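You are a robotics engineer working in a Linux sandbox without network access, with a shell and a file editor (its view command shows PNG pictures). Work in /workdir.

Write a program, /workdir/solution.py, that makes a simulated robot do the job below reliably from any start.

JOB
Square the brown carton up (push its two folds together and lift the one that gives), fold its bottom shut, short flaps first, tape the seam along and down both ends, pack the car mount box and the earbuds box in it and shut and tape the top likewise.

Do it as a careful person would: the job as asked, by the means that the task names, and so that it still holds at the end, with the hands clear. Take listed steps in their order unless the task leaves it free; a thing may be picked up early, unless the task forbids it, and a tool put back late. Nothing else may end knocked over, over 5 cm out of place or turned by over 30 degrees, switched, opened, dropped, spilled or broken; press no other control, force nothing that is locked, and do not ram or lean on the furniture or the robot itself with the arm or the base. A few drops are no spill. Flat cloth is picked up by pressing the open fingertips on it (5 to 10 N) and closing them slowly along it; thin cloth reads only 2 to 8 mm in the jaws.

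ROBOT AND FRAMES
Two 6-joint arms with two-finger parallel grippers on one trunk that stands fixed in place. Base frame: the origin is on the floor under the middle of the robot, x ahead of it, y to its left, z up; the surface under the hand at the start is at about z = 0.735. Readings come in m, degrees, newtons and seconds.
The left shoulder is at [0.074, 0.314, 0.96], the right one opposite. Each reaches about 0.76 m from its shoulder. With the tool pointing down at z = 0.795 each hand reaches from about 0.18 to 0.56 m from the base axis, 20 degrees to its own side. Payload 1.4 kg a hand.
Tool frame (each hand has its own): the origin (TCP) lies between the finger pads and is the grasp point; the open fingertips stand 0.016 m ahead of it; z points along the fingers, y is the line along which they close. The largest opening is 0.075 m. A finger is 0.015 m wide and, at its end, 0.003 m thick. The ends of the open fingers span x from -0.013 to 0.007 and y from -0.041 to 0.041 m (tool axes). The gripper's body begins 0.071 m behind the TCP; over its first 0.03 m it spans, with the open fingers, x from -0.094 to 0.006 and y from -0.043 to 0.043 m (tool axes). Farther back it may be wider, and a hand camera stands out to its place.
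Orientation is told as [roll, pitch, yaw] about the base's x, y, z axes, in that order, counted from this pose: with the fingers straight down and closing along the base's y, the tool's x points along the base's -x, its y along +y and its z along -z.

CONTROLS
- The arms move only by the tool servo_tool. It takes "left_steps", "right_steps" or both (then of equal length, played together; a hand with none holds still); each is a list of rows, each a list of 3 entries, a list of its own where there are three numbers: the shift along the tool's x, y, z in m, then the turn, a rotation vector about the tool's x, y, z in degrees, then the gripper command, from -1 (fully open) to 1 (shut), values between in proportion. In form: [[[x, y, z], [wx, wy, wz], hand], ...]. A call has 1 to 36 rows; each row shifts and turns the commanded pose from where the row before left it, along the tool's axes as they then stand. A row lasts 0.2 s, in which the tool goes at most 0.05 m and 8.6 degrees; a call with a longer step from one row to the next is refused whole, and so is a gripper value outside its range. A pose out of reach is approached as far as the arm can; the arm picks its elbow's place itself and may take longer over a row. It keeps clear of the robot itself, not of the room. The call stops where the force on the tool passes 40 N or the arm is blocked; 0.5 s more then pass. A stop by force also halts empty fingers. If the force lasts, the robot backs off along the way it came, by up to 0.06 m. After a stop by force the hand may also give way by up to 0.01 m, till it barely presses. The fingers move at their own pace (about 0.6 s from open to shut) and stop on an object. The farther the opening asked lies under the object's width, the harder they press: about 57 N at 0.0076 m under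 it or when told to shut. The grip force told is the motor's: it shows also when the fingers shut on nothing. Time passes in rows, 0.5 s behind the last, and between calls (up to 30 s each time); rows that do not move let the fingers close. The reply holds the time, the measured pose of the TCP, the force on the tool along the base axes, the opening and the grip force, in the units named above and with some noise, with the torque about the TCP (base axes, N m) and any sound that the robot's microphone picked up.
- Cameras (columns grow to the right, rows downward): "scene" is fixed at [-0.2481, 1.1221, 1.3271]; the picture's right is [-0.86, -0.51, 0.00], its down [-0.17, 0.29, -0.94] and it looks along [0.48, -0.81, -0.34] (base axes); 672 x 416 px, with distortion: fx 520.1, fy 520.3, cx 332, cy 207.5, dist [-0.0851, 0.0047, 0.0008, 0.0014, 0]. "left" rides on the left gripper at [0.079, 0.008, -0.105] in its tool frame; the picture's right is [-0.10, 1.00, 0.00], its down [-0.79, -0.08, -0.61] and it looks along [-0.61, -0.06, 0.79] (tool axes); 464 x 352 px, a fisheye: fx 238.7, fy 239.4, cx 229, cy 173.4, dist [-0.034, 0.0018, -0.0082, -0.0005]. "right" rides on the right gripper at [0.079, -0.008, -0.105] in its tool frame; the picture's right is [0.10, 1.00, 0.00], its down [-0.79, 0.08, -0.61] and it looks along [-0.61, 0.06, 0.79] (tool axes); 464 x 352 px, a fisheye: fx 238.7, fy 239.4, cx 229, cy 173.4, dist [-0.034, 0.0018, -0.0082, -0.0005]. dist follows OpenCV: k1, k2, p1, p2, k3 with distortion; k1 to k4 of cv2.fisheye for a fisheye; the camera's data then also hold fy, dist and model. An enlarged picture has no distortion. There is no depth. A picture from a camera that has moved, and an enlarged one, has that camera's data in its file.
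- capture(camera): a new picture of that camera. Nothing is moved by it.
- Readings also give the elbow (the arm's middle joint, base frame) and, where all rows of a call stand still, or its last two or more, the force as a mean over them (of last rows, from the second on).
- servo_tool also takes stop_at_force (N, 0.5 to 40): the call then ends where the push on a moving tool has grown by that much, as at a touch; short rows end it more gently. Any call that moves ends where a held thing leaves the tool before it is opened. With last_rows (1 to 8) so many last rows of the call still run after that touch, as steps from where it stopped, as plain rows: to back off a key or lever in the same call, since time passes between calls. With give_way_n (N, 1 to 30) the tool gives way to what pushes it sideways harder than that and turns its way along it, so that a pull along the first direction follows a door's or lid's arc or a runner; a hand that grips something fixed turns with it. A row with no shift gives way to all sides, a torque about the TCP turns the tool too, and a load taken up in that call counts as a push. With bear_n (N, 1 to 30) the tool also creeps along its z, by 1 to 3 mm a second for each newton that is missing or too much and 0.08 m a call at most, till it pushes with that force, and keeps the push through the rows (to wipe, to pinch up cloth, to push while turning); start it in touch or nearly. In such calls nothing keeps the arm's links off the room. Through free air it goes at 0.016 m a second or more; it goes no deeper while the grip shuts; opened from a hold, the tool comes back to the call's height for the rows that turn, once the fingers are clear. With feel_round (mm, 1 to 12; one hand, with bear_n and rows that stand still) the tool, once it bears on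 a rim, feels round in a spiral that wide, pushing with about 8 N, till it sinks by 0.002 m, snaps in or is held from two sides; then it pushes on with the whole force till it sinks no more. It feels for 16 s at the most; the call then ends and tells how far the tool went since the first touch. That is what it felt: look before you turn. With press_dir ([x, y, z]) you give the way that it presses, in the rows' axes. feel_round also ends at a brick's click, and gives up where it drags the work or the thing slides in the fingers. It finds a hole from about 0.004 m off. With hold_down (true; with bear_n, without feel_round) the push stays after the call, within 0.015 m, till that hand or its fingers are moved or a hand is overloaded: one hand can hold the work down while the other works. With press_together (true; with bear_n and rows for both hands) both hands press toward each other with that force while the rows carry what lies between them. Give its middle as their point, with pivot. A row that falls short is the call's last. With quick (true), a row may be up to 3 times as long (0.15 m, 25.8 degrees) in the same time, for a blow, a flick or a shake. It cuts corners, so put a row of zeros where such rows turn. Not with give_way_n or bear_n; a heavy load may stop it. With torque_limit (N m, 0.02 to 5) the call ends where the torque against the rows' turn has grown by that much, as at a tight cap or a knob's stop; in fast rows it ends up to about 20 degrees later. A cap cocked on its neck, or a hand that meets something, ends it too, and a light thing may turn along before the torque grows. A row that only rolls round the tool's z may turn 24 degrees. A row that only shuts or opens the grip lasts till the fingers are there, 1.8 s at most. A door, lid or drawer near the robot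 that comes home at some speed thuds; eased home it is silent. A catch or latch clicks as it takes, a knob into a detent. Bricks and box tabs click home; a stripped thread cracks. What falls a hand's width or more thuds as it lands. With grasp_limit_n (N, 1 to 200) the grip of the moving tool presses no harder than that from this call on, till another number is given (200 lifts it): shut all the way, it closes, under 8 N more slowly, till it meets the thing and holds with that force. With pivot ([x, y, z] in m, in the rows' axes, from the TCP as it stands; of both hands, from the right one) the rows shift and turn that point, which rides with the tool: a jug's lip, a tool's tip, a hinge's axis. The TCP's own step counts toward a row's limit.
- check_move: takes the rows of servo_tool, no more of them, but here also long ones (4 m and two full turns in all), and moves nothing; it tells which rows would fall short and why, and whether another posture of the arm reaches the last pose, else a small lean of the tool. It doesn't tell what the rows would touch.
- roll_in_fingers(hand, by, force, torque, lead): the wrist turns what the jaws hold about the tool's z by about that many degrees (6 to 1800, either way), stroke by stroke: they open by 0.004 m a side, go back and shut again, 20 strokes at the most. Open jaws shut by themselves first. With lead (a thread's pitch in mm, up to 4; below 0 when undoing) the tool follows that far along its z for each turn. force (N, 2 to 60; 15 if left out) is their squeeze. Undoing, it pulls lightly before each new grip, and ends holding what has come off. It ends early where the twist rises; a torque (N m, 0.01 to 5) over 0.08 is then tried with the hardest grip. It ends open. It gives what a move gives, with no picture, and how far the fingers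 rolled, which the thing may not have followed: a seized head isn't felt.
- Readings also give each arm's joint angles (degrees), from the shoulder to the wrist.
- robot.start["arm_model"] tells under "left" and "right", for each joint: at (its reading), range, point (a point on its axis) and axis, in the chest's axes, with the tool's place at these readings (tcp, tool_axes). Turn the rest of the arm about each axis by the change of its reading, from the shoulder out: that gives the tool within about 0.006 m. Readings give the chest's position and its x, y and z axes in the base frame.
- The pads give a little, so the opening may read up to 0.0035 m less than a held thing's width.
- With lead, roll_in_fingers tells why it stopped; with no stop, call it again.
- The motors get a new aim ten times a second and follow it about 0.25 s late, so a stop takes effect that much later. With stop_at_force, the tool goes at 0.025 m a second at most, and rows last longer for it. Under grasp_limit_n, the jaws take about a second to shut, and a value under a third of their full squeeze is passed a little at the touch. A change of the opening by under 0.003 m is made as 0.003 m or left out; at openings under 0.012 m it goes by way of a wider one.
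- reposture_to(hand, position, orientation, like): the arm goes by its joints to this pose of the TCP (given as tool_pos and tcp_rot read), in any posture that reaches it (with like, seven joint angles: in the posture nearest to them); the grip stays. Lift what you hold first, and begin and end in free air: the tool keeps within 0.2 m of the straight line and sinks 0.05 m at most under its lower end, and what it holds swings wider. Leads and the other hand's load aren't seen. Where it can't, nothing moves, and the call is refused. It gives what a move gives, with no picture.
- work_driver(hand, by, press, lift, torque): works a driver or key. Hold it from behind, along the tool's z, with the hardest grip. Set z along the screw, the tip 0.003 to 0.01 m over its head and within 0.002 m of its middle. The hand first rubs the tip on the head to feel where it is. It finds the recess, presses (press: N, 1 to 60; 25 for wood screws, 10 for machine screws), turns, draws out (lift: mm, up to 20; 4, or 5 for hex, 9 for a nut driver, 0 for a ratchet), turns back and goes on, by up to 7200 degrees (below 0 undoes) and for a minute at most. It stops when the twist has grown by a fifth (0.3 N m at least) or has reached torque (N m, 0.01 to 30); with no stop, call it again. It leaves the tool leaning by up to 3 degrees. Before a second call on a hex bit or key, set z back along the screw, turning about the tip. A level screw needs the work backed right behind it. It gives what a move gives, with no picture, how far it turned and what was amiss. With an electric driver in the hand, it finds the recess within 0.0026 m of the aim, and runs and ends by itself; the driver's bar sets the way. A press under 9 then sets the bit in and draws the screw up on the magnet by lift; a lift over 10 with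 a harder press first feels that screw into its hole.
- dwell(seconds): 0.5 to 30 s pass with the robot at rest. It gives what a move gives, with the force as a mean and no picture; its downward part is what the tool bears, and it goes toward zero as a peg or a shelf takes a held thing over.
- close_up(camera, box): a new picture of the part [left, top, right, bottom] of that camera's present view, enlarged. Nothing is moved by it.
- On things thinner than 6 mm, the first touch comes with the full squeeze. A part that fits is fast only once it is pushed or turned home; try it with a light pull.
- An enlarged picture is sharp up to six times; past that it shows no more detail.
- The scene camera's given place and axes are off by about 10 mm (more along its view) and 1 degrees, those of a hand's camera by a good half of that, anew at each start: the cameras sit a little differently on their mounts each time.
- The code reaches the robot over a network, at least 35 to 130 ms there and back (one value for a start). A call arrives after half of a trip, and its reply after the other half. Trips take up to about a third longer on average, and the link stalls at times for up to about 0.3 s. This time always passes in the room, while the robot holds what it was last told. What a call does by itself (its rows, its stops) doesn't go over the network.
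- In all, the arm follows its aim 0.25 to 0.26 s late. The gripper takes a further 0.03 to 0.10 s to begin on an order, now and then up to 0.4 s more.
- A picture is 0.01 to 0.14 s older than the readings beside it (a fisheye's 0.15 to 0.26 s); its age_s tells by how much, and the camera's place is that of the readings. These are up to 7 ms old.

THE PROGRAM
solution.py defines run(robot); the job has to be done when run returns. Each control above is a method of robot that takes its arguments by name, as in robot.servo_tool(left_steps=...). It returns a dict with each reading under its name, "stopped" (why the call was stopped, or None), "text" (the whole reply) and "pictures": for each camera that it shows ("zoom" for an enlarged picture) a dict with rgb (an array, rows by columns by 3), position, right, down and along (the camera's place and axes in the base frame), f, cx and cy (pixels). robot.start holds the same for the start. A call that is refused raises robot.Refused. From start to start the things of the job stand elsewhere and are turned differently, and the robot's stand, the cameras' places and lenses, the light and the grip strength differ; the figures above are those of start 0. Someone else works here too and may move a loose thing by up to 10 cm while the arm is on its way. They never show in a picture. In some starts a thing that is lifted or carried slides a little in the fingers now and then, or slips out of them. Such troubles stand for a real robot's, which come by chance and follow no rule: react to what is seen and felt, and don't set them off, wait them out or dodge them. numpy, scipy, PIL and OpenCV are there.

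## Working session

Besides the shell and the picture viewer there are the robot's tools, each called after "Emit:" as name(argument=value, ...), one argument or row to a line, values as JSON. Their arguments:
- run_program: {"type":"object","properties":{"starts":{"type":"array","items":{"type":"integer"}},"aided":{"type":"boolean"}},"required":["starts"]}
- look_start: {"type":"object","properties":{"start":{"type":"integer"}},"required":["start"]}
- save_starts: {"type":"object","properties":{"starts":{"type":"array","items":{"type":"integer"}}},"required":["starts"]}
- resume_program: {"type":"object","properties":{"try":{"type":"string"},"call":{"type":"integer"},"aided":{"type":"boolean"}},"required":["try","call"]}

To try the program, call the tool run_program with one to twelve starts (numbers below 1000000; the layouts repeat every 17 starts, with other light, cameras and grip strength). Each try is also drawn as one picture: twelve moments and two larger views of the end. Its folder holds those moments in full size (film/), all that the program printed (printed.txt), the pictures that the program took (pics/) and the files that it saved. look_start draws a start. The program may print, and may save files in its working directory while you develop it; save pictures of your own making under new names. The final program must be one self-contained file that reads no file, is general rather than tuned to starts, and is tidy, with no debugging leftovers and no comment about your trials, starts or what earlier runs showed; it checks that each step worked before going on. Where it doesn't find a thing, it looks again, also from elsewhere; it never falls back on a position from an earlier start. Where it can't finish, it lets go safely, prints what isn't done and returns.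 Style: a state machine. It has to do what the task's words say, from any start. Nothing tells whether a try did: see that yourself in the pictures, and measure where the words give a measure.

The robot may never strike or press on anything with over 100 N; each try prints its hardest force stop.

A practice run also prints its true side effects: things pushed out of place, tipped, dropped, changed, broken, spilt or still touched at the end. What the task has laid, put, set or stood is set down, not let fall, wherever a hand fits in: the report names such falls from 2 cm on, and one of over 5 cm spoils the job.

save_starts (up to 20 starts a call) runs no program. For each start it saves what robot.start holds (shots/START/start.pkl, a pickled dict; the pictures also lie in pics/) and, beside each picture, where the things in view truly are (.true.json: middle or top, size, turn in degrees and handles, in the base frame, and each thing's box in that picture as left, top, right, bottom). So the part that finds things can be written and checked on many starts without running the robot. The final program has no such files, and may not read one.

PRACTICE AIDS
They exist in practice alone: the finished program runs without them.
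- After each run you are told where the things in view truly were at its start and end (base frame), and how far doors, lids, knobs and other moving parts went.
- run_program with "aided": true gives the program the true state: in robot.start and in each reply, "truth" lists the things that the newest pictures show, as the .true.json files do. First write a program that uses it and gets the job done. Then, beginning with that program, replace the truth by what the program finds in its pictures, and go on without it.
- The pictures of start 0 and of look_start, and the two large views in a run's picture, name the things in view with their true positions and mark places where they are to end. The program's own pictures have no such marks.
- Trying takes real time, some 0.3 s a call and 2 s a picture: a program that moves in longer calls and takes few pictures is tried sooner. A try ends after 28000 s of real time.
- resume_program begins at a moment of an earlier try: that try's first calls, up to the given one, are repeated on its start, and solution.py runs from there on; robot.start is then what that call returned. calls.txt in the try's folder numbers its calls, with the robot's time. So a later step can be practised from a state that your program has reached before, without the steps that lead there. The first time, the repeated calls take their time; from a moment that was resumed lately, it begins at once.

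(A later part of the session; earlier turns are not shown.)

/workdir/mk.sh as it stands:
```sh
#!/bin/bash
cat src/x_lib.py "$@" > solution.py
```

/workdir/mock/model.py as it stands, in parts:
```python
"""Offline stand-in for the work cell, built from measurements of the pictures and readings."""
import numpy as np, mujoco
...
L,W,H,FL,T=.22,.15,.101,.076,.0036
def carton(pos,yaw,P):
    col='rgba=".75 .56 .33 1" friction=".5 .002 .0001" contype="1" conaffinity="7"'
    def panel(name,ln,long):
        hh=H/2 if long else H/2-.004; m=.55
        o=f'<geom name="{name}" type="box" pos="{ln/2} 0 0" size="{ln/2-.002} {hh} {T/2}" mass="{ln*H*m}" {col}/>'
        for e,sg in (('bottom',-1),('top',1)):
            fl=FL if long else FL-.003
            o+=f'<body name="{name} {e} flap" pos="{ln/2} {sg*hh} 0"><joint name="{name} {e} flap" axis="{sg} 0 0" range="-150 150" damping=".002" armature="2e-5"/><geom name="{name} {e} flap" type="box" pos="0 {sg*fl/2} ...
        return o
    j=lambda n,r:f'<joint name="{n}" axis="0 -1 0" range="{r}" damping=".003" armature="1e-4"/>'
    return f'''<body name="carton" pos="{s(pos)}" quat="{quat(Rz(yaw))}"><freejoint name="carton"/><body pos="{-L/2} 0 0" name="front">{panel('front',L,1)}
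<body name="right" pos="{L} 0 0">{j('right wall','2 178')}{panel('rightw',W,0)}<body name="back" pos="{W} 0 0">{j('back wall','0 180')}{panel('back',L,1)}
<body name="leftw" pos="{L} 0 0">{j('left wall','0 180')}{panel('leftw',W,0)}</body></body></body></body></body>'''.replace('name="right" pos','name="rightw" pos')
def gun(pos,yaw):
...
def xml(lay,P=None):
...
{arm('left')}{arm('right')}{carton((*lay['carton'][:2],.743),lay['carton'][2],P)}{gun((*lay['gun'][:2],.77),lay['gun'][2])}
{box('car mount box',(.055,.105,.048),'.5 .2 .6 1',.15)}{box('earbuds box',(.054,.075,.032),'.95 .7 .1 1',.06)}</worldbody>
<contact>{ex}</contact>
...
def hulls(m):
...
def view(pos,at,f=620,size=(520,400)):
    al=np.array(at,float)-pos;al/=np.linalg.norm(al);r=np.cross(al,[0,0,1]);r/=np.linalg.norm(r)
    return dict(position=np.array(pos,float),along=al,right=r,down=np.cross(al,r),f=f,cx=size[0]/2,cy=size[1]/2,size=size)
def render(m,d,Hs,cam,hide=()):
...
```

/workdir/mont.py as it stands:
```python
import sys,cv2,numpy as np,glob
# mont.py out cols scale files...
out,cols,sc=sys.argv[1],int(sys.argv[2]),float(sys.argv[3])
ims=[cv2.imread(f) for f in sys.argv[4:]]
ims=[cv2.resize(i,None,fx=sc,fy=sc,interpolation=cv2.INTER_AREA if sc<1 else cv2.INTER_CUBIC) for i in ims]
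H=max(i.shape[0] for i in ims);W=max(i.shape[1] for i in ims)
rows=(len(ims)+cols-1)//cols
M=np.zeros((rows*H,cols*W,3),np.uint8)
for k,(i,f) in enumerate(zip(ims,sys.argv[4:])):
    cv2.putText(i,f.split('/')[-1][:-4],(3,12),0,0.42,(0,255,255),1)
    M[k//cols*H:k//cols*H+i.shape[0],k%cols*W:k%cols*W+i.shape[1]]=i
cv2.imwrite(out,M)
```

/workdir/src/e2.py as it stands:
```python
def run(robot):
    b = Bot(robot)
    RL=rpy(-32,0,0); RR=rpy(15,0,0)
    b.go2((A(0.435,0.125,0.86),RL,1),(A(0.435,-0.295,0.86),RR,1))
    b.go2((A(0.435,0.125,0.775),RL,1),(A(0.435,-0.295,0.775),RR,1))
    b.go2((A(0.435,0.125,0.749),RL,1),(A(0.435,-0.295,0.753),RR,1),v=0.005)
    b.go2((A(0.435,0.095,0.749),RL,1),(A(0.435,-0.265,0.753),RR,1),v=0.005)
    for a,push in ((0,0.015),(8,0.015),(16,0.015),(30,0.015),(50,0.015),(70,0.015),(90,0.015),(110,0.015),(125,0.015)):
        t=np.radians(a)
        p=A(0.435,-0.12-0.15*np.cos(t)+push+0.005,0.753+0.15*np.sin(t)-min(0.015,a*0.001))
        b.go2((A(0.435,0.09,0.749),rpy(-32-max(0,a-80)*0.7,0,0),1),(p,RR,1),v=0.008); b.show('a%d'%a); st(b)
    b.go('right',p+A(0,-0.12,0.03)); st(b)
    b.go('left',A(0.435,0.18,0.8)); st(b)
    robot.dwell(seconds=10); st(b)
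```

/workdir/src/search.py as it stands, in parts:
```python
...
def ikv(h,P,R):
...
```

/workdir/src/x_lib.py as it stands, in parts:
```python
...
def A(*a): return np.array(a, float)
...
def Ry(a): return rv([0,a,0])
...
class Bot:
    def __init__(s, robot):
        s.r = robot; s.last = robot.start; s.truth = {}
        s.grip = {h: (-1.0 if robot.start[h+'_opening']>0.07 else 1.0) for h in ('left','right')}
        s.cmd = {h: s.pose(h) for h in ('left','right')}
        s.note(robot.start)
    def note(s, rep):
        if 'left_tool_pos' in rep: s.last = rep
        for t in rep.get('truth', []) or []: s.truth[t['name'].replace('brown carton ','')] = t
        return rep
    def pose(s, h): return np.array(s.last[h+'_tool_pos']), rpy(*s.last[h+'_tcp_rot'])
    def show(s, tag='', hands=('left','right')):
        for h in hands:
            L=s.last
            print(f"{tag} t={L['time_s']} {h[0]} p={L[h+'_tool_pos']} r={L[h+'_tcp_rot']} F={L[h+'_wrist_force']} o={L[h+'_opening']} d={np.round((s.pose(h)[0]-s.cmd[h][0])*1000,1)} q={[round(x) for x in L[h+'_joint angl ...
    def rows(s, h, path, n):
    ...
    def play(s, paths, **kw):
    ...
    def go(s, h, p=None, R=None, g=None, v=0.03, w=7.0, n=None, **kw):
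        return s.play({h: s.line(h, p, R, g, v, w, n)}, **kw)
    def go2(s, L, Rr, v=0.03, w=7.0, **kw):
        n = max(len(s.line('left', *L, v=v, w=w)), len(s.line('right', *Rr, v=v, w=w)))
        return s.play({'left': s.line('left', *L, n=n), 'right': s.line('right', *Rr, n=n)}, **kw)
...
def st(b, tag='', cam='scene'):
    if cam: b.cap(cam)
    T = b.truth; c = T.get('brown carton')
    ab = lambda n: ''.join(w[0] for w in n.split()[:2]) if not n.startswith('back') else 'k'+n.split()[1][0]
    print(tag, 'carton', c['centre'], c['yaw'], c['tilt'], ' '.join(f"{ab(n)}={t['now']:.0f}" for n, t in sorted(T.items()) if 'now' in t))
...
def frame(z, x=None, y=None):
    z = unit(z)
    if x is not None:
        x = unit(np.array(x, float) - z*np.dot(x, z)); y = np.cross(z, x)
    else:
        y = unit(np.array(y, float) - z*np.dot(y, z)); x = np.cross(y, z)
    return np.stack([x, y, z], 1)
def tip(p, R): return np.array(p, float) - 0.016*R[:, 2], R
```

View /workdir/v/a.png

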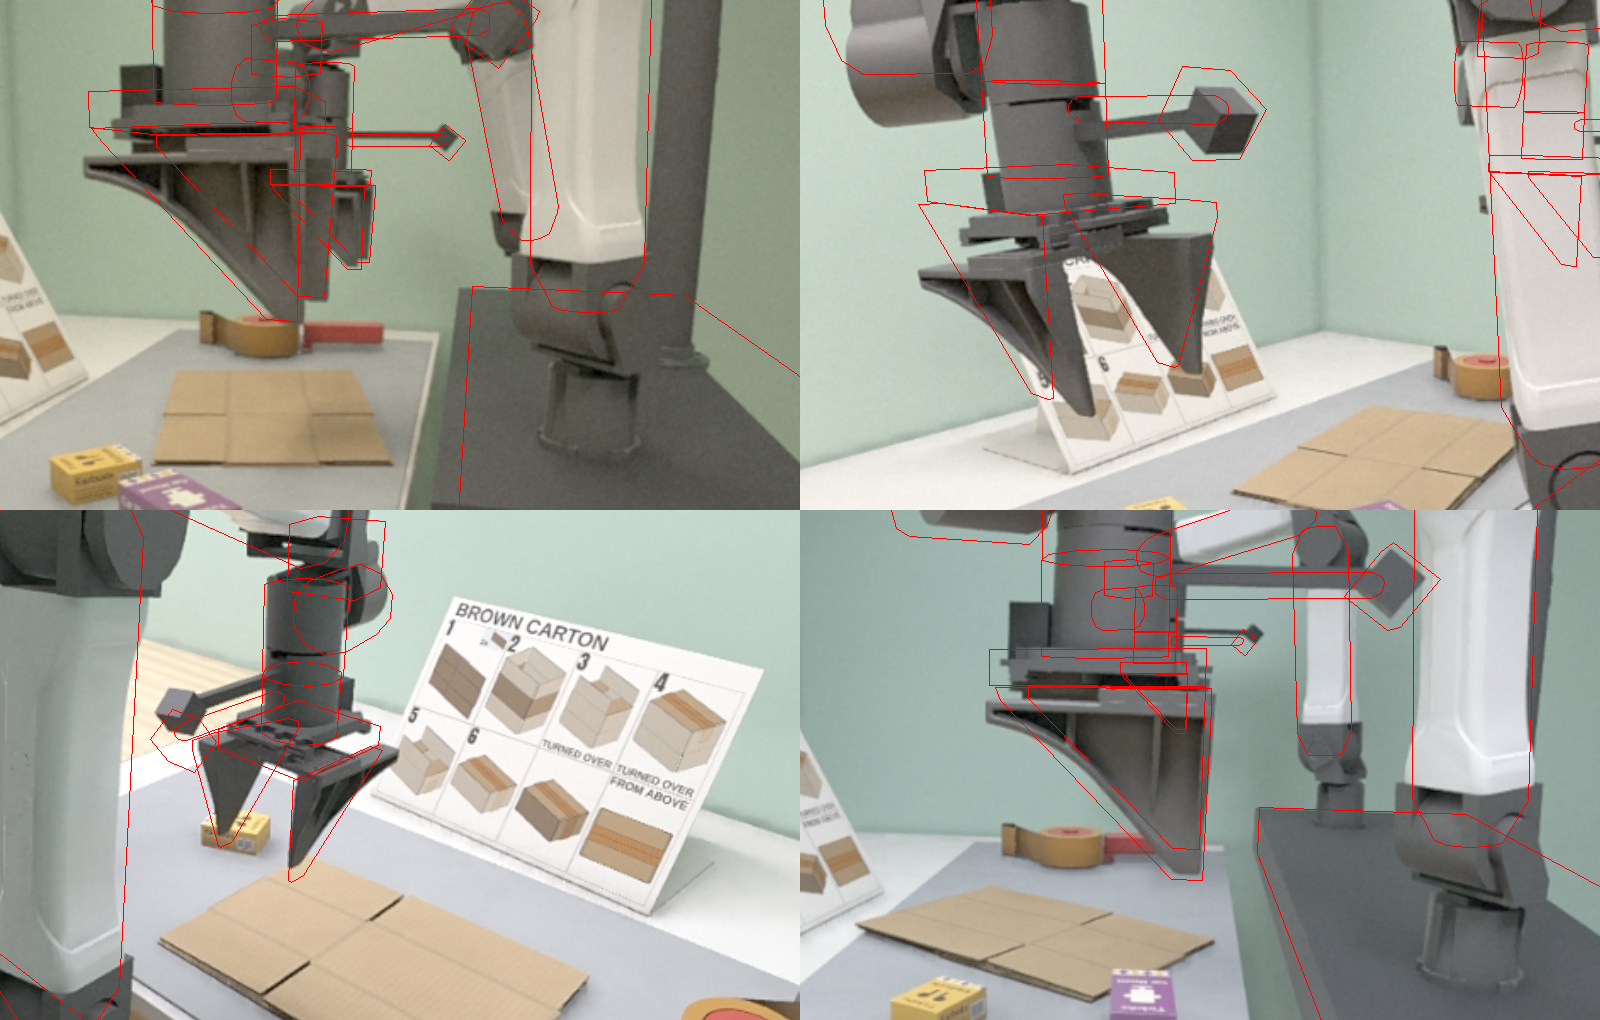

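```bash
cd /workdir && python3 - <<'E'
s=open('mock/model.py').read()
import re
s=re.sub(r"FING=\[.*\]\n","FING=[(-.008,0,.016),(.006,0,.016),(-.008,.003,.016),(.006,.003,.016),(-.013,0,.011),(-.088,0,-.057),(.006,0,-.066),(-.088,0,-.066),(.006,.03,-.066),(.006,.03,-.058),(-.088,.028,-.066),(-.088,.028,-.058)]\n",s,1)
open('mock/model.py','w').write(s)
E
cat > mock/bot.py <<'E'
import sys,json,pickle,copy,os
sys.path.insert(0,os.path.dirname(__file__))
from model import *
_g={};exec(open('/workdir/src/x_lib.py').read(),_g)
ik,rpy,to_rpy,rv,to_rv,QLO,QHI=[_g[k] for k in 'ik rpy to_rpy rv to_rv QLO QHI'.split()]
REF=np.array([0,0,90,90,90,0.]);KP=np.array([80,80,80,11,11,11.]);HANDS=('left','right')
BOARD={0:(.485,-.085),7:(.535,-.092)}
def layout(n):
    n%=17;T={}
    for c in ('scene','left','right'):
        for t in json.load(open(f'/workdir/shots/{n}/pics/000_{c}.true.json'))['things']: T[t['name']]=t
    f=lambda k:(*T[k]['centre'][:2],T[k]['yaw'])
    b=T['packing board']['centre'][:2] if 'packing board' in T else BOARD[n]
    lay={'board':b,'carton':f('brown carton'),'gun':(b[0]-.097,b[1]-.385,10.),'car mount box':f('car mount box'),'earbuds box':f('earbuds box')}
    S=pickle.load(open(f'/workdir/shots/{n}/start.pkl','rb'));lay['q']={h:np.delete(S[h+'_joint angles'],2) for h in HANDS}
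    return lay
FLAPS=[f'{w} {e} flap' for w in('front','rightw','back','leftw') for e in('bottom','top')]
class Refused(Exception): pass
class Mock:
    Refused=Refused
    def __init__(s,n=0,lay=None,err=0,seed=0,film=2.0):
        lay={**layout(n),**(lay or {})};s.lay=lay;s.rng=np.random.default_rng(seed)
        s.m=m=mujoco.MjModel.from_xml_string(xml(lay));s.d=d=mujoco.MjData(m);s.H=hulls(m)
        s.qa={h:np.array([m.joint(f'{h}{i}').qposadr[0] for i in range(6)]) for h in HANDS}
        s.va={h:np.array([m.joint(f'{h}{i}').dofadr[0] for i in range(6)]) for h in HANDS}
        s.off={h:np.radians(s.rng.normal(size=6)*[.3,.4,.4,1.5,1.5,2])*err for h in HANDS}
        s.cmd={};s.grip={h:-1. for h in HANDS};s.glim={h:57. for h in HANDS};s.aim={};s.qt={}
        for h in HANDS:
            s.qt[h]=np.radians(lay['q'][h]-REF);s.aim[h]=s.qt[h].copy();d.qpos[s.qa[h]]=s.qt[h]+s.off[h]
            d.joint(h+'a').qpos=d.joint(h+'b').qpos=.0375;m.jnt_stiffness[[m.joint(f'{h}{i}').id for i in range(6)]]=KP;m.qpos_spring[s.qa[h]]=d.qpos[s.qa[h]]
        d.joint('right wall').qpos=d.joint('left wall').qpos=np.radians(2);d.joint('back wall').qpos=np.radians(178)
        s.d2=mujoco.MjData(m);s.frames=[];s.film=film;s.nextf=0;s.hits={};s.calls=0;s.pics=0;s.hook=None
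        s.cams=[view((.15,.62,1.3),(.42,-.05,.84)),view((1.0,-.45,1.35),(.40,-.05,.84))]
        s.hinges();mujoco.mj_forward(m,d)
        for h in HANDS: s.cmd[h]=s.read(h)
        s.run(.3);s.start=s.reply()
    def hinges(s):
        m=s.m;j=m.joint('right wall');m.jnt_stiffness[j.id]=.04;m.dof_frictionloss[j.dofadr]=.07
        m.dof_solimp[j.dofadr]=[.99,.999,.001,.5,2];m.dof_solref[j.dofadr]=[.004,1]
        for f in FLAPS:
            j=m.joint(f);m.jnt_stiffness[j.id]=.02;m.dof_frictionloss[j.dofadr]=.02;m.dof_solimp[j.dofadr]=[.99,.999,.001,.5,2];m.dof_solref[j.dofadr]=[.004,1]
    def creases(s): pass
    def read(s,h):
        s.d2.qpos[:]=s.d.qpos;s.d2.qpos[s.qa[h]]-=s.off[h];mujoco.mj_kinematics(s.m,s.d2);t=s.d2.site(h)
        return t.xpos.copy(),t.xmat.reshape(3,3).copy()
    def true(s,h): t=s.d.site(h);return t.xpos.copy(),t.xmat.reshape(3,3).copy()
    def body(s,n): t=s.d.body(n);return t.xpos.copy(),t.xmat.reshape(3,3).copy()
    def wrench(s,h):
        J=np.zeros((6,s.m.nv));mujoco.mj_jacSite(s.m,s.d,J[:3],J[3:],s.m.site(h).id);J=J[:,s.va[h]]
        tau=KP*(s.m.qpos_spring[s.qa[h]]-s.d.qpos[s.qa[h]])-s.m.dof_damping[s.va[h]]*s.d.qvel[s.va[h]]
        return -np.linalg.solve(J@J.T+1e-4*np.eye(6),J@tau)
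    def run(s,T):
        m,d=s.m,s.d
        for _ in range(int(round(T/.01))):
            for h in HANDS:
                s.aim[h]+=(s.qt[h]-s.aim[h])*.07;m.qpos_spring[s.qa[h]]=s.aim[h]+s.off[h]
                o=d.joint(h+'a').qpos[0]*2;want=.075*(1-s.grip[h])/2-(.008 if s.grip[h]>.995 else 0)
                f=np.clip((want-o)*7500,-s.glim[h],57);f=np.clip(f,-s.glim[h],15)
                if abs(d.joint(h+'a').qvel[0])>.062: f=np.clip(f,-7,7)
                d.joint(h+'a').qfrc_applied=d.joint(h+'b').qfrc_applied=f
            s.creases();mujoco.mj_step(m,d,5)
            if s.hook: s.hook(s)
            if s.film and d.time>=s.nextf: s.nextf=d.time+s.film;s.frames.append((d.time,d.qpos.copy()))
        f=np.zeros(6)
        for i in range(d.ncon):
            a,b=[m.geom(g).name for g in d.contact.geom[i]];ra,rb=[x.startswith(('left_','right_')) for x in(a,b)]
            fa,fb=[x.endswith(('_fa','_fb')) for x in(a,b)]
            if (ra and not fa) or (rb and not fb) or (ra and rb) or ((ra or rb) and ({a,b}&{'stand','leaflet'})) or 'leaflet' in(a,b) and 'table' not in (a,b):
                mujoco.mj_contactForce(m,d,i,f)
                if f[0]>.05:
                    k=tuple(sorted((a,b)));o=s.hits.get(k,(round(d.time,1),0,0));s.hits[k]=(o[0],round(d.time,1),round(max(o[2],f[0]),1))
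    def truth(s):
        d=s.d;p,R=s.body('carton');out=[dict(name='brown carton',centre=p.round(3).tolist(),yaw=round(np.degrees(np.arctan2(R[1,0],R[0,0]))),tilt=round(np.degrees(np.arccos(np.clip(R[2,2],-1,1)))))]
        for f in FLAPS+['right wall']: out.append(dict(name='brown carton '+f.replace('w ',' '),now=float(np.degrees(d.joint(f).qpos[0]))))
        return out
    def reply(s,stopped=None):
        r=dict(stopped=stopped,text='',time_s=round(s.d.time,1),pictures={},truth=s.truth())
        for h in HANDS:
            p,R=s.read(h);w=s.wrench(h);q=np.degrees(s.d.qpos[s.qa[h]]-s.off[h])+REF
            r.update({h+'_tool_pos':p.round(4).tolist(),h+'_tcp_rot':to_rpy(R).round(1).tolist(),h+'_wrist_force':w[:3].round(1).tolist(),h+'_mean force':w[:3].round(1).tolist(),h+'_torque':w[3:].round(2).tolist(),h+'_opening':round(max(0,s.d.joint(h+'a').qpos[0]*2),4),h+'_finger_force':abs(s.d.joint(h+'a').qfrc_applied[0]),h+'_joint angles':np.insert(q,2,0).round(1).tolist()})
        return r
    def servo_tool(s,left_steps=None,right_steps=None,stop_at_force=None,grasp_limit_n=None,**kw):
        rows={h:r for h,r in zip(HANDS,(left_steps,right_steps)) if r};n=len(next(iter(rows.values())));s.calls+=1
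        if not 1<=n<=36 or any(len(r)!=n for r in rows.values()): raise Refused('rows')
        for h,r in rows.items():
            if grasp_limit_n: s.glim[h]=min(57,grasp_limit_n)
            for a,w,g in r:
                if np.linalg.norm(a)>.0501 or np.linalg.norm(w)>8.61 or abs(g)>1: raise Refused('step %s %s %s'%(a,w,g))
        s.run(.1);f0={h:s.wrench(h)[:3] for h in rows};stop=None
        for i in range(n):
            k=4 if not stop_at_force else max(4,int(np.ceil(max(np.linalg.norm(r[i][0]) for r in rows.values())/.025/.05)))
            if all(not np.any(r[i][0]) and not np.any(r[i][1]) for r in rows.values()) and any(abs(r[i][2]-s.grip[h])>.01 for h,r in rows.items()): k=16
            b={h:s.cmd[h] for h in rows}
            for j in range(1,k+1):
                for h,r in rows.items():
                    p,R=b[h];s.cmd[h]=(p+R@np.array(r[i][0])*j/k,R@rv(np.array(r[i][1])*j/k));s.grip[h]=r[i][2]
                    q,mg=ik(h,*s.cmd[h])
                    if (mg<0 or abs(np.radians(q-REF)-s.qt[h]).max()>.3) and j==k: print('MOCK: reach t=%.1f'%s.d.time,h,q.round(),round(mg,1))
                    s.qt[h]=np.radians(np.clip(q,QLO,QHI)-REF)
                s.run(.05)
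                for h in rows:
                    f=s.wrench(h)[:3];dr=b[h][1]@np.array(rows[h][i][0]);nd=np.linalg.norm(dr)
                    if np.linalg.norm(f)>40: stop='the force on the tool passed its limit'
                    elif stop_at_force and nd>0 and -(f-f0[h])@dr/nd>stop_at_force: stop='touch'
                if stop: break
            if stop: break
        if stop:
            for h in rows: s.cmd[h]=s.read(h);s.qt[h]=s.d.qpos[s.qa[h]]-s.off[h]
        s.run(.55);return s.reply(stop)
    def dwell(s,seconds): s.run(min(seconds,2));return s.reply()
    def capture(s,camera): s.run(.15);s.pics+=1;r=s.reply();r['pictures'][camera]=None;return r
    def shot(s,qpos=None,cams=None,hide=()):
        s.d2.qpos[:]=s.d.qpos if qpos is None else qpos;mujoco.mj_kinematics(s.m,s.d2)
        return [render(s.m,s.d2,s.H,c,hide) for c in cams or s.cams]
    def save(s,fn,n=12,t0=0,t1=1e9,cam=0,cols=4,sc=.75,hide=()):
        F=[f for f in s.frames if t0<=f[0]<=t1]+([(s.d.time,s.d.qpos.copy())] if t1>s.d.time else []);ims=[]
        for i in np.linspace(0,len(F)-1,n).round().astype(int):
            im=s.shot(F[i][1],[s.cams[cam] if isinstance(cam,int) else cam],hide)[0];im=cv2.resize(im,None,fx=sc,fy=sc,interpolation=cv2.INTER_AREA);cv2.putText(im,'%.1f'%F[i][0],(3,13),0,.45,(0,255,255),1);ims.append(im)
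        cv2.imwrite(fn,np.vstack([np.hstack(ims[i:i+cols]) for i in range(0,n,cols)]))
E
cat > mock/run.py <<'E'
import sys,time;sys.path.insert(0,'/workdir/mock')
from bot import *
g={};exec(open('/workdir/solution.py').read(),g)
r=Mock(int(sys.argv[1]) if len(sys.argv)>1 else 0,film=.5);t=time.time()
try: g['run'](r)
finally:
    print('sim',r.d.time,'real',time.time()-t,r.hits);r.save('/workdir/v/m.png',cam=int(sys.argv[2]) if len(sys.argv)>2 else 0)
E
./mk.sh src/e2.py; python3 mock/run.py 0 1 | cut -c1-150 | grep -v " l p="
```

```text
a0 t=10.4 r p=[0.4383, -0.2542, 0.7569] r=[14.5, -0.4, -0.0] F=[5.3, -1.7, 1.7] o=0 d=[ 3.3 -4.2  3.9] q=[1, 48, 0, 92, 40, 76, 1] 
 carton [0.451, 0.065, 0.765] 91 171 kb=7 kt=3 fb=-7 ft=-6 lb=-4 lt=-2 rb=-40 rt=-38 rw=1
a8 t=11.6 r p=[0.4381, -0.2539, 0.7617] r=[14.5, -0.4, -0.3] F=[5.8, -2.2, -2.3] o=0 d=[ 3.1 -5.4 -4.2] q=[1, 47, 0, 92, 41, 76, 1] 
 carton [0.451, 0.064, 0.765] 91 171 kb=7 kt=3 fb=-7 ft=-6 lb=-4 lt=-2 rb=-39 rt=-39 rw=1
a16 t=12.8 r p=[0.4348, -0.2496, 0.7735] r=[14.5, 0.1, -0.3] F=[1.4, -2.0, -2.6] o=0 d=[-0.2 -5.4 -5.8] q=[1, 45, 0, 92, 43, 76, 2] 
 carton [0.451, 0.063, 0.765] 91 171 kb=7 kt=3 fb=-7 ft=-6 lb=-4 lt=-2 rb=-40 rt=-38 rw=1
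a30 t=14.6 r p=[0.4322, -0.2354, 0.8055] r=[14.5, 0.6, -0.3] F=[-2.9, -2.0, -3.4] o=0 d=[-2.8 -5.5 -7.5] q=[3, 42, 0, 90, 48, 76, 4] 
 carton [0.45, 0.063, 0.764] 91 171 kb=6 kt=3 fb=-6 ft=-5 lb=-3 lt=-1 rb=-39 rt=-38 rw=1
a50 t=16.8 r p=[0.4335, -0.2018, 0.8454] r=[14.6, 0.6, -0.3] F=[-2.7, -2.2, -3.6] o=0 d=[-1.5 -5.4 -7.5] q=[8, 38, 0, 86, 55, 76, 8] 
 carton [0.45, 0.061, 0.764] 91 171 kb=6 kt=3 fb=-6 ft=-5 lb=-2 lt=-1 rb=-39 rt=-38 rw=1
a70 t=19.0 r p=[0.4347, -0.1559, 0.8723] r=[14.8, 0.5, -0.3] F=[-3.3, -2.6, -3.6] o=0 d=[-0.3 -4.6 -6.7] q=[14, 38, 0, 80, 59, 76, 14] 
 carton [0.45, 0.059, 0.764] 91 171 kb=6 kt=3 fb=-6 ft=-5 lb=-3 lt=-1 rb=-39 rt=-38 rw=1
a90 t=21.1 r p=[0.4366, -0.1029, 0.8906] r=[15.7, -0.6, -0.2] F=[-10.7, -5.3, -2.6] o=0 d=[ 1.6 -2.9  2.6] q=[20, 40, 0, 73, 61, 76, 21] 
 carton [0.45, 0.056, 0.766] 91 172 kb=6 kt=4 fb=-6 ft=-8 lb=-7 lt=-3 rb=-40 rt=-37 rw=1
a110 t=23.3 r p=[0.4371, -0.0514, 0.882] r=[15.8, -0.5, -0.2] F=[-11.4, -7.0, -2.7] o=0 d=[ 2.1 -2.7  3. ] q=[26, 45, 0, 66, 62, 76, 27] 
 carton [0.451, 0.056, 0.775] 91 173 kb=2 kt=-1 fb=-5 ft=-23 lb=-23 lt=-11 rb=-32 rt=-29 rw=2
a125 t=25.1 r p=[0.4337, -0.0187, 0.8645] r=[15.3, 0.5, -0.2] F=[-11.3, -8.0, -1.8] o=0 d=[-1.3 -4.7  3.6] q=[30, 50, 0, 61, 62, 76, 31] 
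 carton [0.447, 0.06, 0.776] 92 175 kb=2 kt=-4 fb=-5 ft=0 lb=-22 lt=-15 rb=-32 rt=-36 rw=1
 carton [0.447, 0.06, 0.776] 92 175 kb=2 kt=-4 fb=-5 ft=0 lb=-22 lt=-15 rb=-32 rt=-36 rw=1
 carton [0.447, 0.148, 0.789] 99 177 kb=-1 kt=-5 fb=-5 ft=-1 lb=-31 lt=-32 rb=-36 rt=-36 rw=2
 carton [0.447, 0.149, 0.789] 99 177 kb=-1 kt=-5 fb=-5 ft=-1 lb=-31 lt=-33 rb=-37 rt=-36 rw=2
sim 30.84999999999378 real 3.2505946159362793 {('left_body', 'rightw top flap'): (20.1, 30.8, np.float64(5.5)), ('left_cam', 'rightw bottom flap'): (2<stdin>:3: DeprecationWarning: 'count' is passed as positional argument
```

View /workdir/v/m.png

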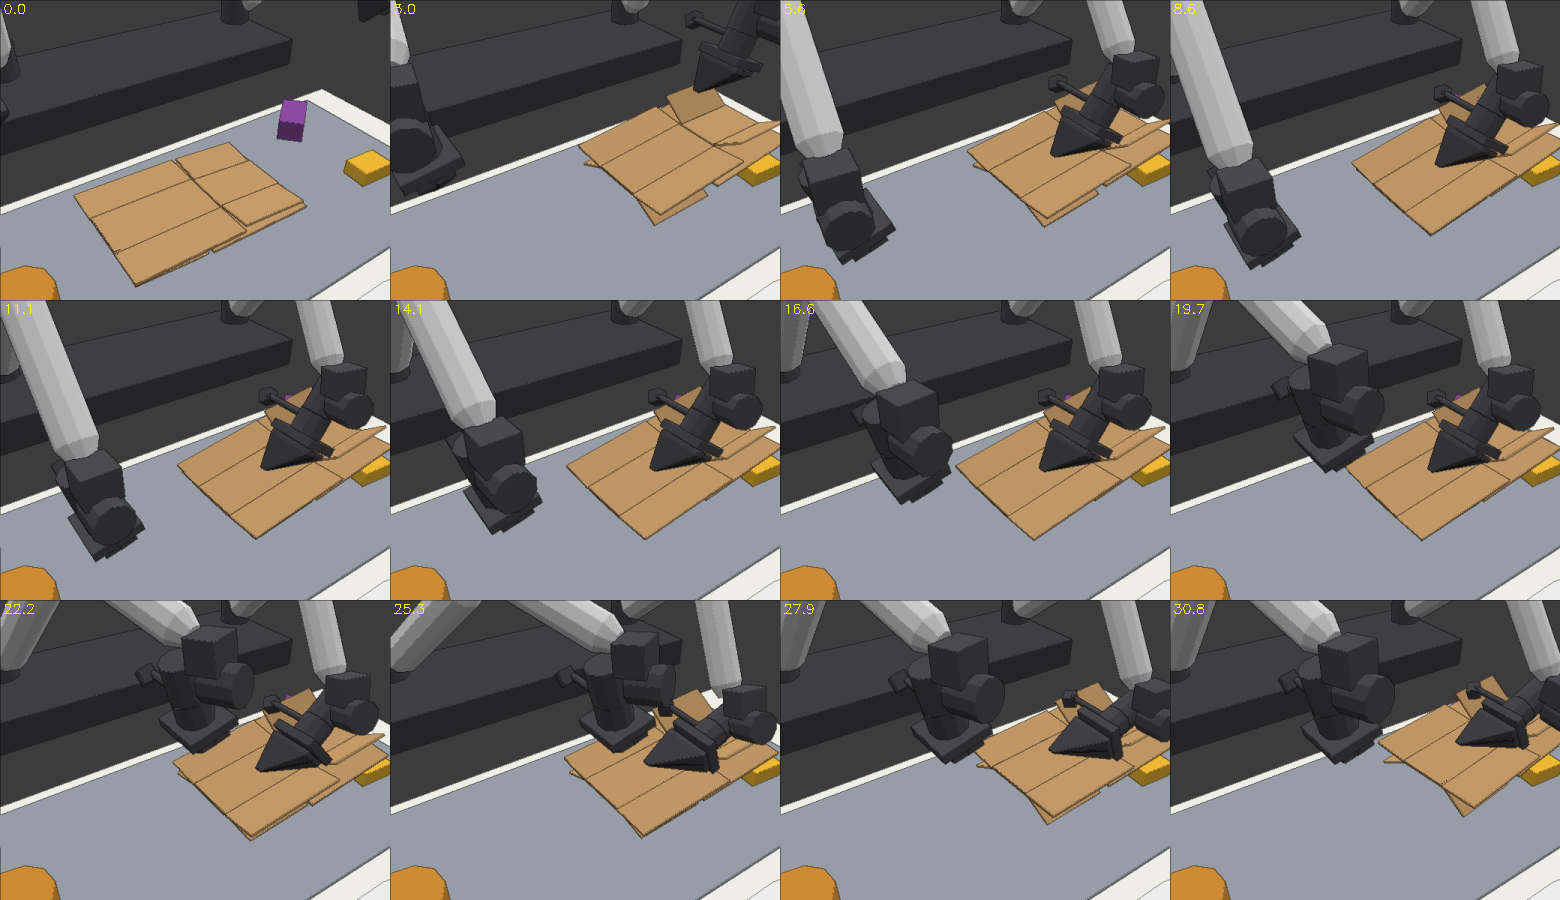

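```bash
cd /workdir && python3 - <<'E'
s=open('mock/model.py').read()
s=s.replace("""col='rgba=".75 .56 .33 1" friction=".5 .002 .0001" contype="1" conaffinity="7"'""","""col='rgba=".75 .56 .33 1" friction=".5 .002 .0001" contype="8" conaffinity="15"'""")
open('mock/model.py','w').write(s)
s=open('mock/bot.py').read()
s=s.replace("    def creases(s): pass","""    def creases(s):
        a=15 if s.d.joint('right wall').qpos[0]>.5 else 7
        if a!=s.aff:
            s.aff=a
            for g in range(s.m.ngeom):
                if s.m.geom_contype[g]==8: s.m.geom_conaffinity[g]=a""").replace("s.hinges();","s.aff=0;s.hinges();")
s=s.replace("o=s.hits.get(k,(round(d.time,1),0,0));s.hits[k]=(o[0],round(d.time,1),round(max(o[2],f[0]),1))","o=s.hits.get(k,(round(d.time,1),0,0));s.hits[k]=(o[0],round(d.time,1),round(float(max(o[2],f[0])),1))")
open('mock/bot.py','w').write(s)
E
cat > src/e3.py <<'E'
def run(robot):
    b = Bot(robot)
    b.go2((A(0.435,0.19,0.95),rpy(-30,-15,0),1),(A(0.42,-0.18,0.96),rpy(0,-30,0),1))
    RL=rpy(-10,-15,0)
    Rr=frame(A(0.8,0.33,-0.5),y=A(0.5,0,0.87))
    b.go2((*tip(A(0.46,0.0,0.93),RL),1),(*tip(A(0.34,-0.07,0.93),Rr),1))
    b.go('left',*tip(A(0.46,0.0,0.883),RL),v=0.01); b.show('hold',['left'])
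    def P(a,r=0.055): 
        t=np.radians(a); return A(0.375-r*np.cos(t)-0.005*np.sin(t),-0.07,0.896-r*np.sin(t)+0.005*np.cos(t))
    b.go('right',*tip(P(-10),Rr))
    for top in (35,60,90,130):
        b.play({'right':[(*tip(P(a),Rr),1) for a in list(np.arange(0,top+1,10))+[top,top]]})
        b.show('at',['right']); st(b,'push%d'%top)
        b.play({'right':[(*tip(P(a),Rr),1) for a in list(np.arange(top,-11,-15))]}); st(b,'rel')
    robot.dwell(seconds=5); st(b)
E
(cat src/x_lib.py; sed 's/def run/def run0/' src/e2.py; sed 's/def run(robot):/def run(robot):\n    run0(robot); robot.start=robot.reply()/' src/e3.py) > solution.py;  python3 mock/run.py 0 1 | cut -c1-250 | grep -v "^a.* p="; ./mk.sh src/e3.py
```

```text
 carton [0.435, -0.012, 0.743] -90 0 kb=0 kt=-0 fb=-0 ft=0 lb=0 lt=-0 rb=-0 rt=0 rw=2
 carton [0.435, -0.012, 0.743] -90 0 kb=-0 kt=0 fb=0 ft=-0 lb=-1 lt=0 rb=0 rt=-0 rw=2
 carton [0.435, -0.012, 0.747] -90 2 kb=-1 kt=1 fb=1 ft=-0 lb=-2 lt=0 rb=1 rt=-1 rw=2
 carton [0.433, -0.011, 0.756] -91 7 kb=0 kt=0 fb=0 ft=0 lb=-0 lt=-1 rb=0 rt=-0 rw=2
 carton [0.434, -0.007, 0.769] -90 14 kb=-1 kt=2 fb=1 ft=-0 lb=-2 lt=0 rb=1 rt=-1 rw=2
 carton [0.434, -0.004, 0.778] -91 19 kb=3 kt=-3 fb=-0 ft=2 lb=1 lt=-4 rb=-1 rt=1 rw=2
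 carton [0.434, -0.021, 0.744] -93 0 kb=1 kt=-1 fb=1 ft=1 lb=-2 lt=-2 rb=-1 rt=0 rw=102
 carton [0.435, -0.033, 0.75] -91 1 kb=1 kt=-1 fb=1 ft=1 lb=-2 lt=-2 rb=-1 rt=0 rw=123
 carton [0.435, -0.04, 0.752] -91 5 kb=1 kt=-1 fb=0 ft=0 lb=-2 lt=-0 rb=-1 rt=-1 rw=143
 carton [0.434, -0.044, 0.743] -91 0 kb=1 kt=-1 fb=0 ft=0 lb=-2 lt=-0 rb=-1 rt=-1 rw=127
 carton [0.434, -0.044, 0.743] -91 0 kb=1 kt=-1 fb=0 ft=0 lb=-2 lt=-0 rb=-1 rt=-1 rw=127
 carton [0.434, -0.044, 0.743] -91 0 kb=1 kt=-1 fb=0 ft=0 lb=-2 lt=-0 rb=-1 rt=-1 rw=127
hold t=37.6 l p=[0.4632, 0.0099, 0.9094] r=[-10.7, -15.8, 0.8] F=[9.1, -3.8, 4.2] o=0 d=[ 7.3  7.1 11.2] q=[33, 43, 0, 61, 56, 90, 32] 
push35 carton [0.434, -0.044, 0.743] -91 0 kb=1 kt=-1 fb=0 ft=-0 lb=-2 lt=-0 rb=-1 rt=-1 rw=127
rel carton [0.434, -0.044, 0.743] -91 0 kb=1 kt=-1 fb=0 ft=-0 lb=-2 lt=-0 rb=-1 rt=-1 rw=127
push60 carton [0.435, -0.044, 0.743] -91 0 kb=1 kt=-1 fb=0 ft=0 lb=-2 lt=-0 rb=1 rt=-1 rw=127
rel carton [0.435, -0.044, 0.743] -91 0 kb=1 kt=-1 fb=0 ft=0 lb=-2 lt=-0 rb=1 rt=-1 rw=127
push90 carton [0.44, -0.041, 0.743] -91 0 kb=1 kt=-1 fb=-0 ft=0 lb=-2 lt=-0 rb=2 rt=-1 rw=129
rel carton [0.44, -0.041, 0.743] -91 0 kb=1 kt=-1 fb=-0 ft=0 lb=-2 lt=-0 rb=2 rt=-1 rw=129
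push130 carton [0.44, -0.041, 0.743] -91 0 kb=1 kt=-1 fb=-0 ft=0 lb=-2 lt=-0 rb=2 rt=-1 rw=129
rel carton [0.439, -0.041, 0.743] -91 0 kb=1 kt=-1 fb=-0 ft=0 lb=-2 lt=-0 rb=2 rt=-1 rw=129
 carton [0.439, -0.041, 0.743] -91 0 kb=1 kt=-1 fb=-0 ft=0 lb=-2 lt=-0 rb=2 rt=-1 rw=129
sim 60.80000000002834 real 3.1021058559417725 {('left_body', 'leftw'): (21.1, 25.9, 5.9), ('left_body', 'leftw top flap'): (23.3, 24.6, 0.5), ('car mount box', 'left_cam'): (25.1, 27.4, 1.9)}
```

Emit:
resume_program(
  try="006_start0",
  call=26,
  aided=true,
)

```text
start 0: the program ran to its end; ended at 65 s after 22 calls; force stops 0; side effects: none; picture: runs/008_start0/film.png
truly, at the start (base frame, m): brown carton middle [0.435, -0.01, 0.743], turned -90.0 degrees; car mount box middle [0.335, 0.272, 0.765], turned -138.0 degrees; brown carton inside top [0.39, -0.01, 0.819], turned -90.0 degrees; earbuds box middle [0.555, 0.281, 0.757], turned 176.0 degrees; red tape gun middle [0.479, -0.436, 0.77], turned 10.0 degrees; brown carton right bottom flap middle [0.35, -0.196, 0.745], turned to -0.0 degrees (shut 90.0, open 0.0); brown carton back bottom flap middle [0.346, -0.16, 0.752], turned to 0.0 degrees (shut 90.0, open 0.0); short pink lead middle [0.519, 0.688, 0.737]; brown carton back wall middle [0.435, -0.16, 0.752], turned to 178.0 degrees (shut 90.0, open 0.0); short blue lead middle [0.519, 0.773, 0.737]; narrow pink plug middle [0.602, 0.669, 0.739], turned -90.0 degrees; brown carton back top flap middle [0.524, -0.16, 0.752], turned to 0.0 degrees (shut 90.0, open 0.0); wide pink plug middle [0.601, 0.709, 0.739], turned -90.0 degrees; short white lead middle [0.519, 0.858, 0.737]; narrow blue plug middle [0.602, 0.754, 0.739], turned -90.0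 degrees; wide blue plug middle [0.601, 0.794, 0.739], turned -90.0 degrees
truly, at the end (base frame, m): brown carton middle [0.468, 0.002, 0.743], turned -87.0 degrees; car mount box middle [0.335, 0.273, 0.765], turned -138.0 degrees; earbuds box middle [0.555, 0.281, 0.757], turned 176.0 degrees; brown carton back wall middle [0.473, -0.088, 0.866], turned to 127.1 degrees (shut 90.0, open 0.0); brown carton back bottom flap middle [0.384, -0.093, 0.865], turned to 1.6 degrees (shut 90.0, open 0.0); brown carton left wall middle [0.464, 0.068, 0.806], turned to 52.9 degrees (shut 90.0, open 0.0); brown carton left bottom flap middle [0.379, 0.064, 0.806], turned to -0.0 degrees (shut 90.0, open 0.0); brown carton back top flap middle [0.561, -0.083, 0.866], turned to -0.0 degrees (shut 90.0, open 0.0); brown carton left top flap middle [0.549, 0.073, 0.806], turned to -0.0 degrees (shut 90.0, open 0.0); brown carton front bottom flap middle [0.379, -0.003, 0.744], turned to 1.3 degrees (shut 90.0, open 0.0); brown carton right bottom flap middle [0.391, -0.159, 0.803], turned to -0.0 degrees (shut 90.0, open 0.0); brown carton right wall middle [0.476, -0.155, 0.803], turned to 52.9 degrees (shut 90.0, open 0.0); brown carton front top flap middle [0.556, 0.007, 0.743], turned to 0.1 degrees (shut 90.0, open 0.0); packing board middle [0.485, -0.085, 0.738], turned -90.0 degrees; carton leaflet middle [0.836, -0.123, 0.868], turned -89.0 degrees; red tape gun middle [0.479, -0.436, 0.77], turned 10.0 degrees
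truly, parts that move: brown carton right bottom flap turns from 90 (shut) to 0 (open) degrees: -0 at the start, -0 to -0 on the way, -0 at the end; brown carton back bottom flap turns from 90 (shut) to 0 (open) degrees: 0 at the start, 0 to 4.9 on the way, 1.6 at the end; brown carton back wall turns from 90 (shut) to 0 (open) degrees: 178 at the start, 83.9 to 178 on the way, 127.1 at the end; brown carton back top flap turns from 90 (shut) to 0 (open) degrees: 0 at the start, 0 to 0 on the way, -0 at the end; brown carton right wall turns from 90 (shut) to 0 (open) degrees: 96.1 at the start, 52.9 to 96.1 on the way, 52.9 at the end; brown carton left wall turns from 90 (shut) to 0 (open) degrees: 96.1 at the start, 52.9 to 96.1 on the way, 52.9 at the end; brown carton right top flap turns from 90 (shut) to 0 (open) degrees: -0 at the start, -0 to -0 on the way, -0 at the end; brown carton left top flap turns from 90 (shut) to 0 (open) degrees: -0 at the start, -0 to -0 on the way, -0 at the end
hold t=38.1 l p=[0.4585, 0.0018, 0.9149] r=[-11.1, -16.4, 0.2] F=[4.9, -3.0, 1.6] o=0.0 d=[ 2.6 -1.  16.7] q=[34, 43, 0, 61, 56, 90, 33] 
at t=40.8 r p=[0.3147, -0.0728, 0.8866] r=[60.0, 10.0, -72.9] F=[-0.9, 0.6, 2.3] o=0.0 d=[ 0.4  2.5 10. ] q=[44, -2, 0, 169, -46, 108, 112] 
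push35 carton [0.425, -0.014, 0.743] -89.0 0 kb=0 kt=-0 kw=102 fb=0 ft=0 lb=-0 lt=-0 lw=78 rb=-0 rt=-0 rw=78
rel carton [0.425, -0.014, 0.743] -90.0 0 kb=0 kt=-0 kw=102 fb=0 ft=0 lb=-0 lt=-0 lw=78 rb=-0 rt=-0 rw=78
at t=45.0 r p=[0.3341, -0.0732, 0.8782] r=[62.1, 11.3, -73.0] F=[-2.1, -0.4, 2.9] o=0.0 d=[ 3.7  2.1 19.3] q=[40, 8, 0, 168, -58, 106, 111] 
push60 carton [0.431, -0.012, 0.743] -90.0 0 kb=5 kt=-0 kw=106 fb=0 ft=0 lb=-0 lt=-0 lw=74 rb=-0 rt=-0 rw=74
rel carton [0.431, -0.012, 0.743] -90.0 0 kb=2 kt=-0 kw=107 fb=0 ft=0 lb=-0 lt=-0 lw=73 rb=-0 rt=-0 rw=73
at t=49.9 r p=[0.3587, -0.0746, 0.8635] r=[61.2, 10.5, -73.4] F=[-5.0, -1.3, 3.9] o=0.0 d=[ 1.5  0.7 14.5] q=[36, 15, 0, 164, -60, 102, 109] 
push90 carton [0.448, -0.004, 0.743] -90.0 0 kb=3 kt=-0 kw=122 fb=0 ft=0 lb=-0 lt=-0 lw=58 rb=-0 rt=-0 rw=58
rel carton [0.448, -0.004, 0.743] -90.0 0 kb=2 kt=-0 kw=122 fb=0 ft=0 lb=-0 lt=-0 lw=58 rb=-0 rt=-0 rw=58
at t=56.0 r p=[0.3902, -0.0767, 0.8602] r=[59.1, 9.6, -73.6] F=[-1.6, 0.7, -2.3] o=0.0 d=[-3.5 -1.4  1.5] q=[31, 17, 0, 157, -53, 98, 106] 
push130 carton [0.468, 0.002, 0.743] -87.0 0 kb=2 kt=-0 kw=126 fb=0 ft=0 lb=-0 lt=-0 lw=54 rb=-0 rt=-0 rw=54
rel carton [0.468, 0.002, 0.743] -87.0 0 kb=2 kt=-0 kw=127 fb=1 ft=0 lb=-0 lt=-0 lw=53 rb=-0 rt=-0 rw=53
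 carton [0.468, 0.002, 0.743] -87.0 0 kb=2 kt=-0 kw=127 fb=1 ft=0 lb=-0 lt=-0 lw=53 rb=-0 rt=-0 rw=53
```

```bash
cd /workdir && R=$(ls -d runs/* | tail -1) && python3 mont.py v/a.png 3 0.7 $(ls $R/pics/*scene.png | tail -9)
```

```text
(no output)
```

View /workdir/runs/008_start0/film.png

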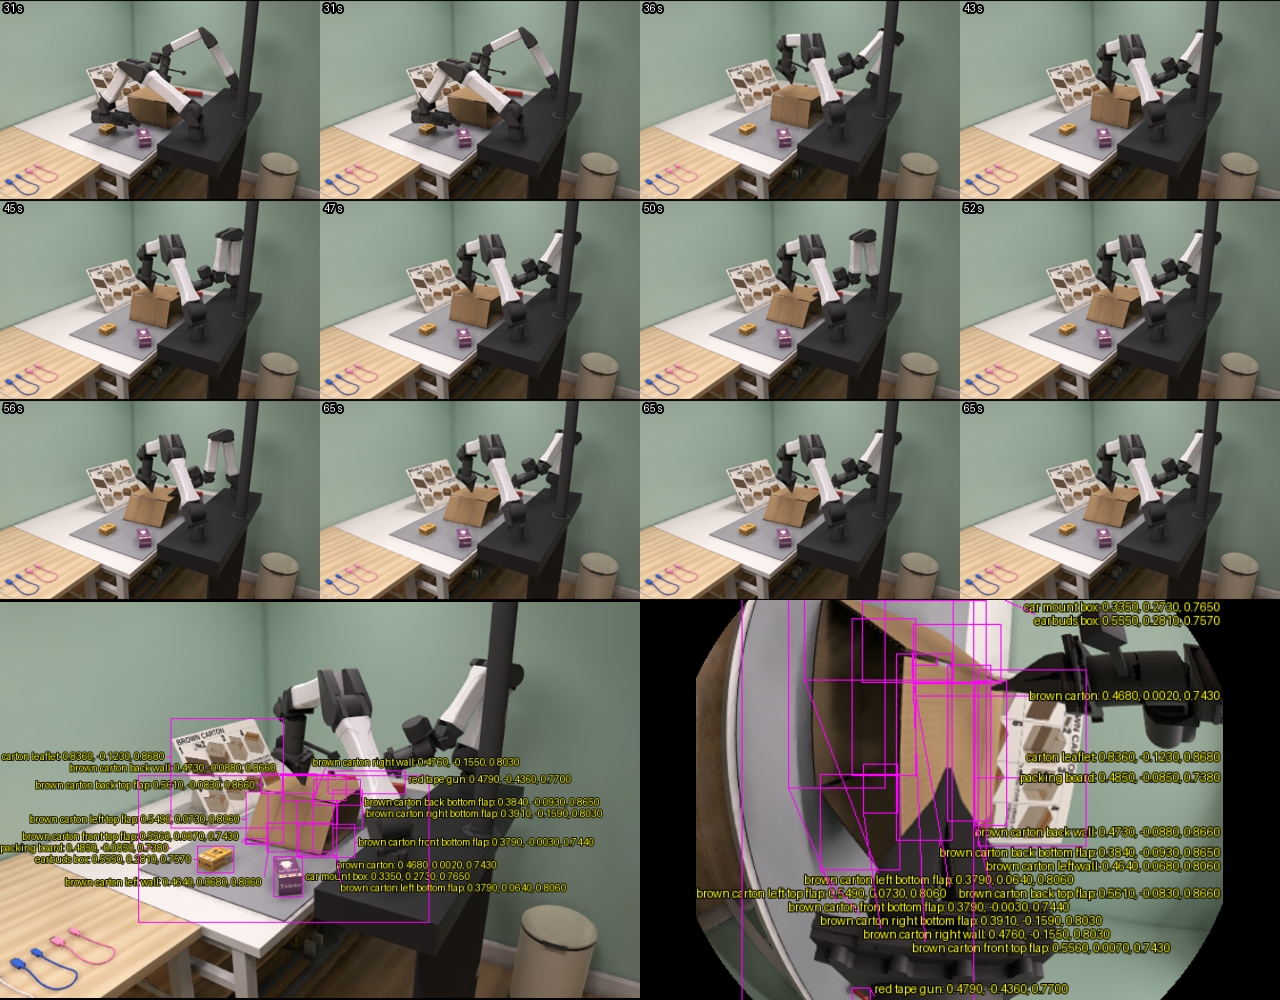

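```bash
cd /workdir
cat > /tmp/s2.py <<'E'
__name__='x';exec(open('src/search.py').read())
for xc,yc in ((.40,0),(.43,0),(.43,-.05),(.47,0)):
  res=[]
  for phi in range(0,360,10):
    mm=99;gs=[]
    for th,z in ((0,.818),(15,.86),(30,.89),(45,.90),(60,.90),(75,.89),(90,.867)):
        best=(-99,0)
        for ga in range(-40,51,5):
            m=99
            for h,sg in (('left',1),('right',-1)):
                c=Ry(th+phi)@A(0,0,1)*sg;n=A(0,-sg,0);R=frame(n,y=c);R=R@Ry(-ga)
                P=A(xc,yc+sg*.112,z)-.016*R[:,2]
                q,k,W=ikv(h,P,R);k=min(k,(W[2]-.741-.05)*1000,((P+R@A(.09,0,-.115))[2]-.741-.025)*1000,((P+R@A(-.09,0,-.06))[2]-.741-.06)*1000)
                if k<m:m=k;qq=q
            if m>best[0]:best=(m,ga,qq)
        mm=min(mm,best[0]);gs.append((best[1],round(best[0])))
    res.append((round(float(mm),1),phi,gs))
  res.sort(reverse=True)
  for r in res[:3]:print(xc,yc,r)
E
python3 /tmp/s2.py
```

```text
0.4 0 (17.2, 220, [(50, 17), (30, 26), (30, 25), (30, 25), (30, 25), (30, 26), (20, 18)])
0.4 0 (11.7, 230, [(50, 17), (35, 24), (30, 25), (30, 25), (30, 26), (25, 18), (15, 12)])
0.4 0 (11.1, 40, [(-25, 20), (-25, 28), (-40, 45), (-40, 41), (-40, 34), (-30, 21), (-15, 11)])
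0.43 0 (15.4, 210, [(50, 15), (30, 26), (30, 26), (30, 26), (30, 25), (30, 26), (25, 22)])
0.43 0 (13.3, 220, [(50, 17), (30, 26), (30, 26), (30, 25), (30, 26), (25, 23), (20, 13)])
0.43 0 (11.2, 30, [(-15, 11), (-25, 29), (-40, 42), (-40, 43), (-40, 39), (-35, 27), (-20, 16)])
0.43 -0.05 (8.2, 210, [(50, 14), (35, 17), (35, 14), (35, 12), (40, 12), (45, 12), (25, 8)])
0.43 -0.05 (3.2, 200, [(30, 3), (30, 19), (35, 16), (35, 13), (40, 12), (40, 12), (45, 13)])
0.43 -0.05 (1.0, 190, [(10, 1), (30, 17), (35, 18), (35, 15), (35, 13), (40, 12), (40, 12)])
0.47 0 (15.3, 210, [(50, 17), (30, 26), (30, 26), (30, 26), (30, 26), (30, 26), (20, 15)])
0.47 0 (11.8, 30, [(-20, 19), (-35, 37), (-40, 43), (-40, 42), (-40, 38), (-25, 22), (-15, 12)])
0.47 0 (10.1, 200, [(40, 10), (30, 27), (30, 26), (30, 26), (30, 26), (30, 26), (30, 24)])
```

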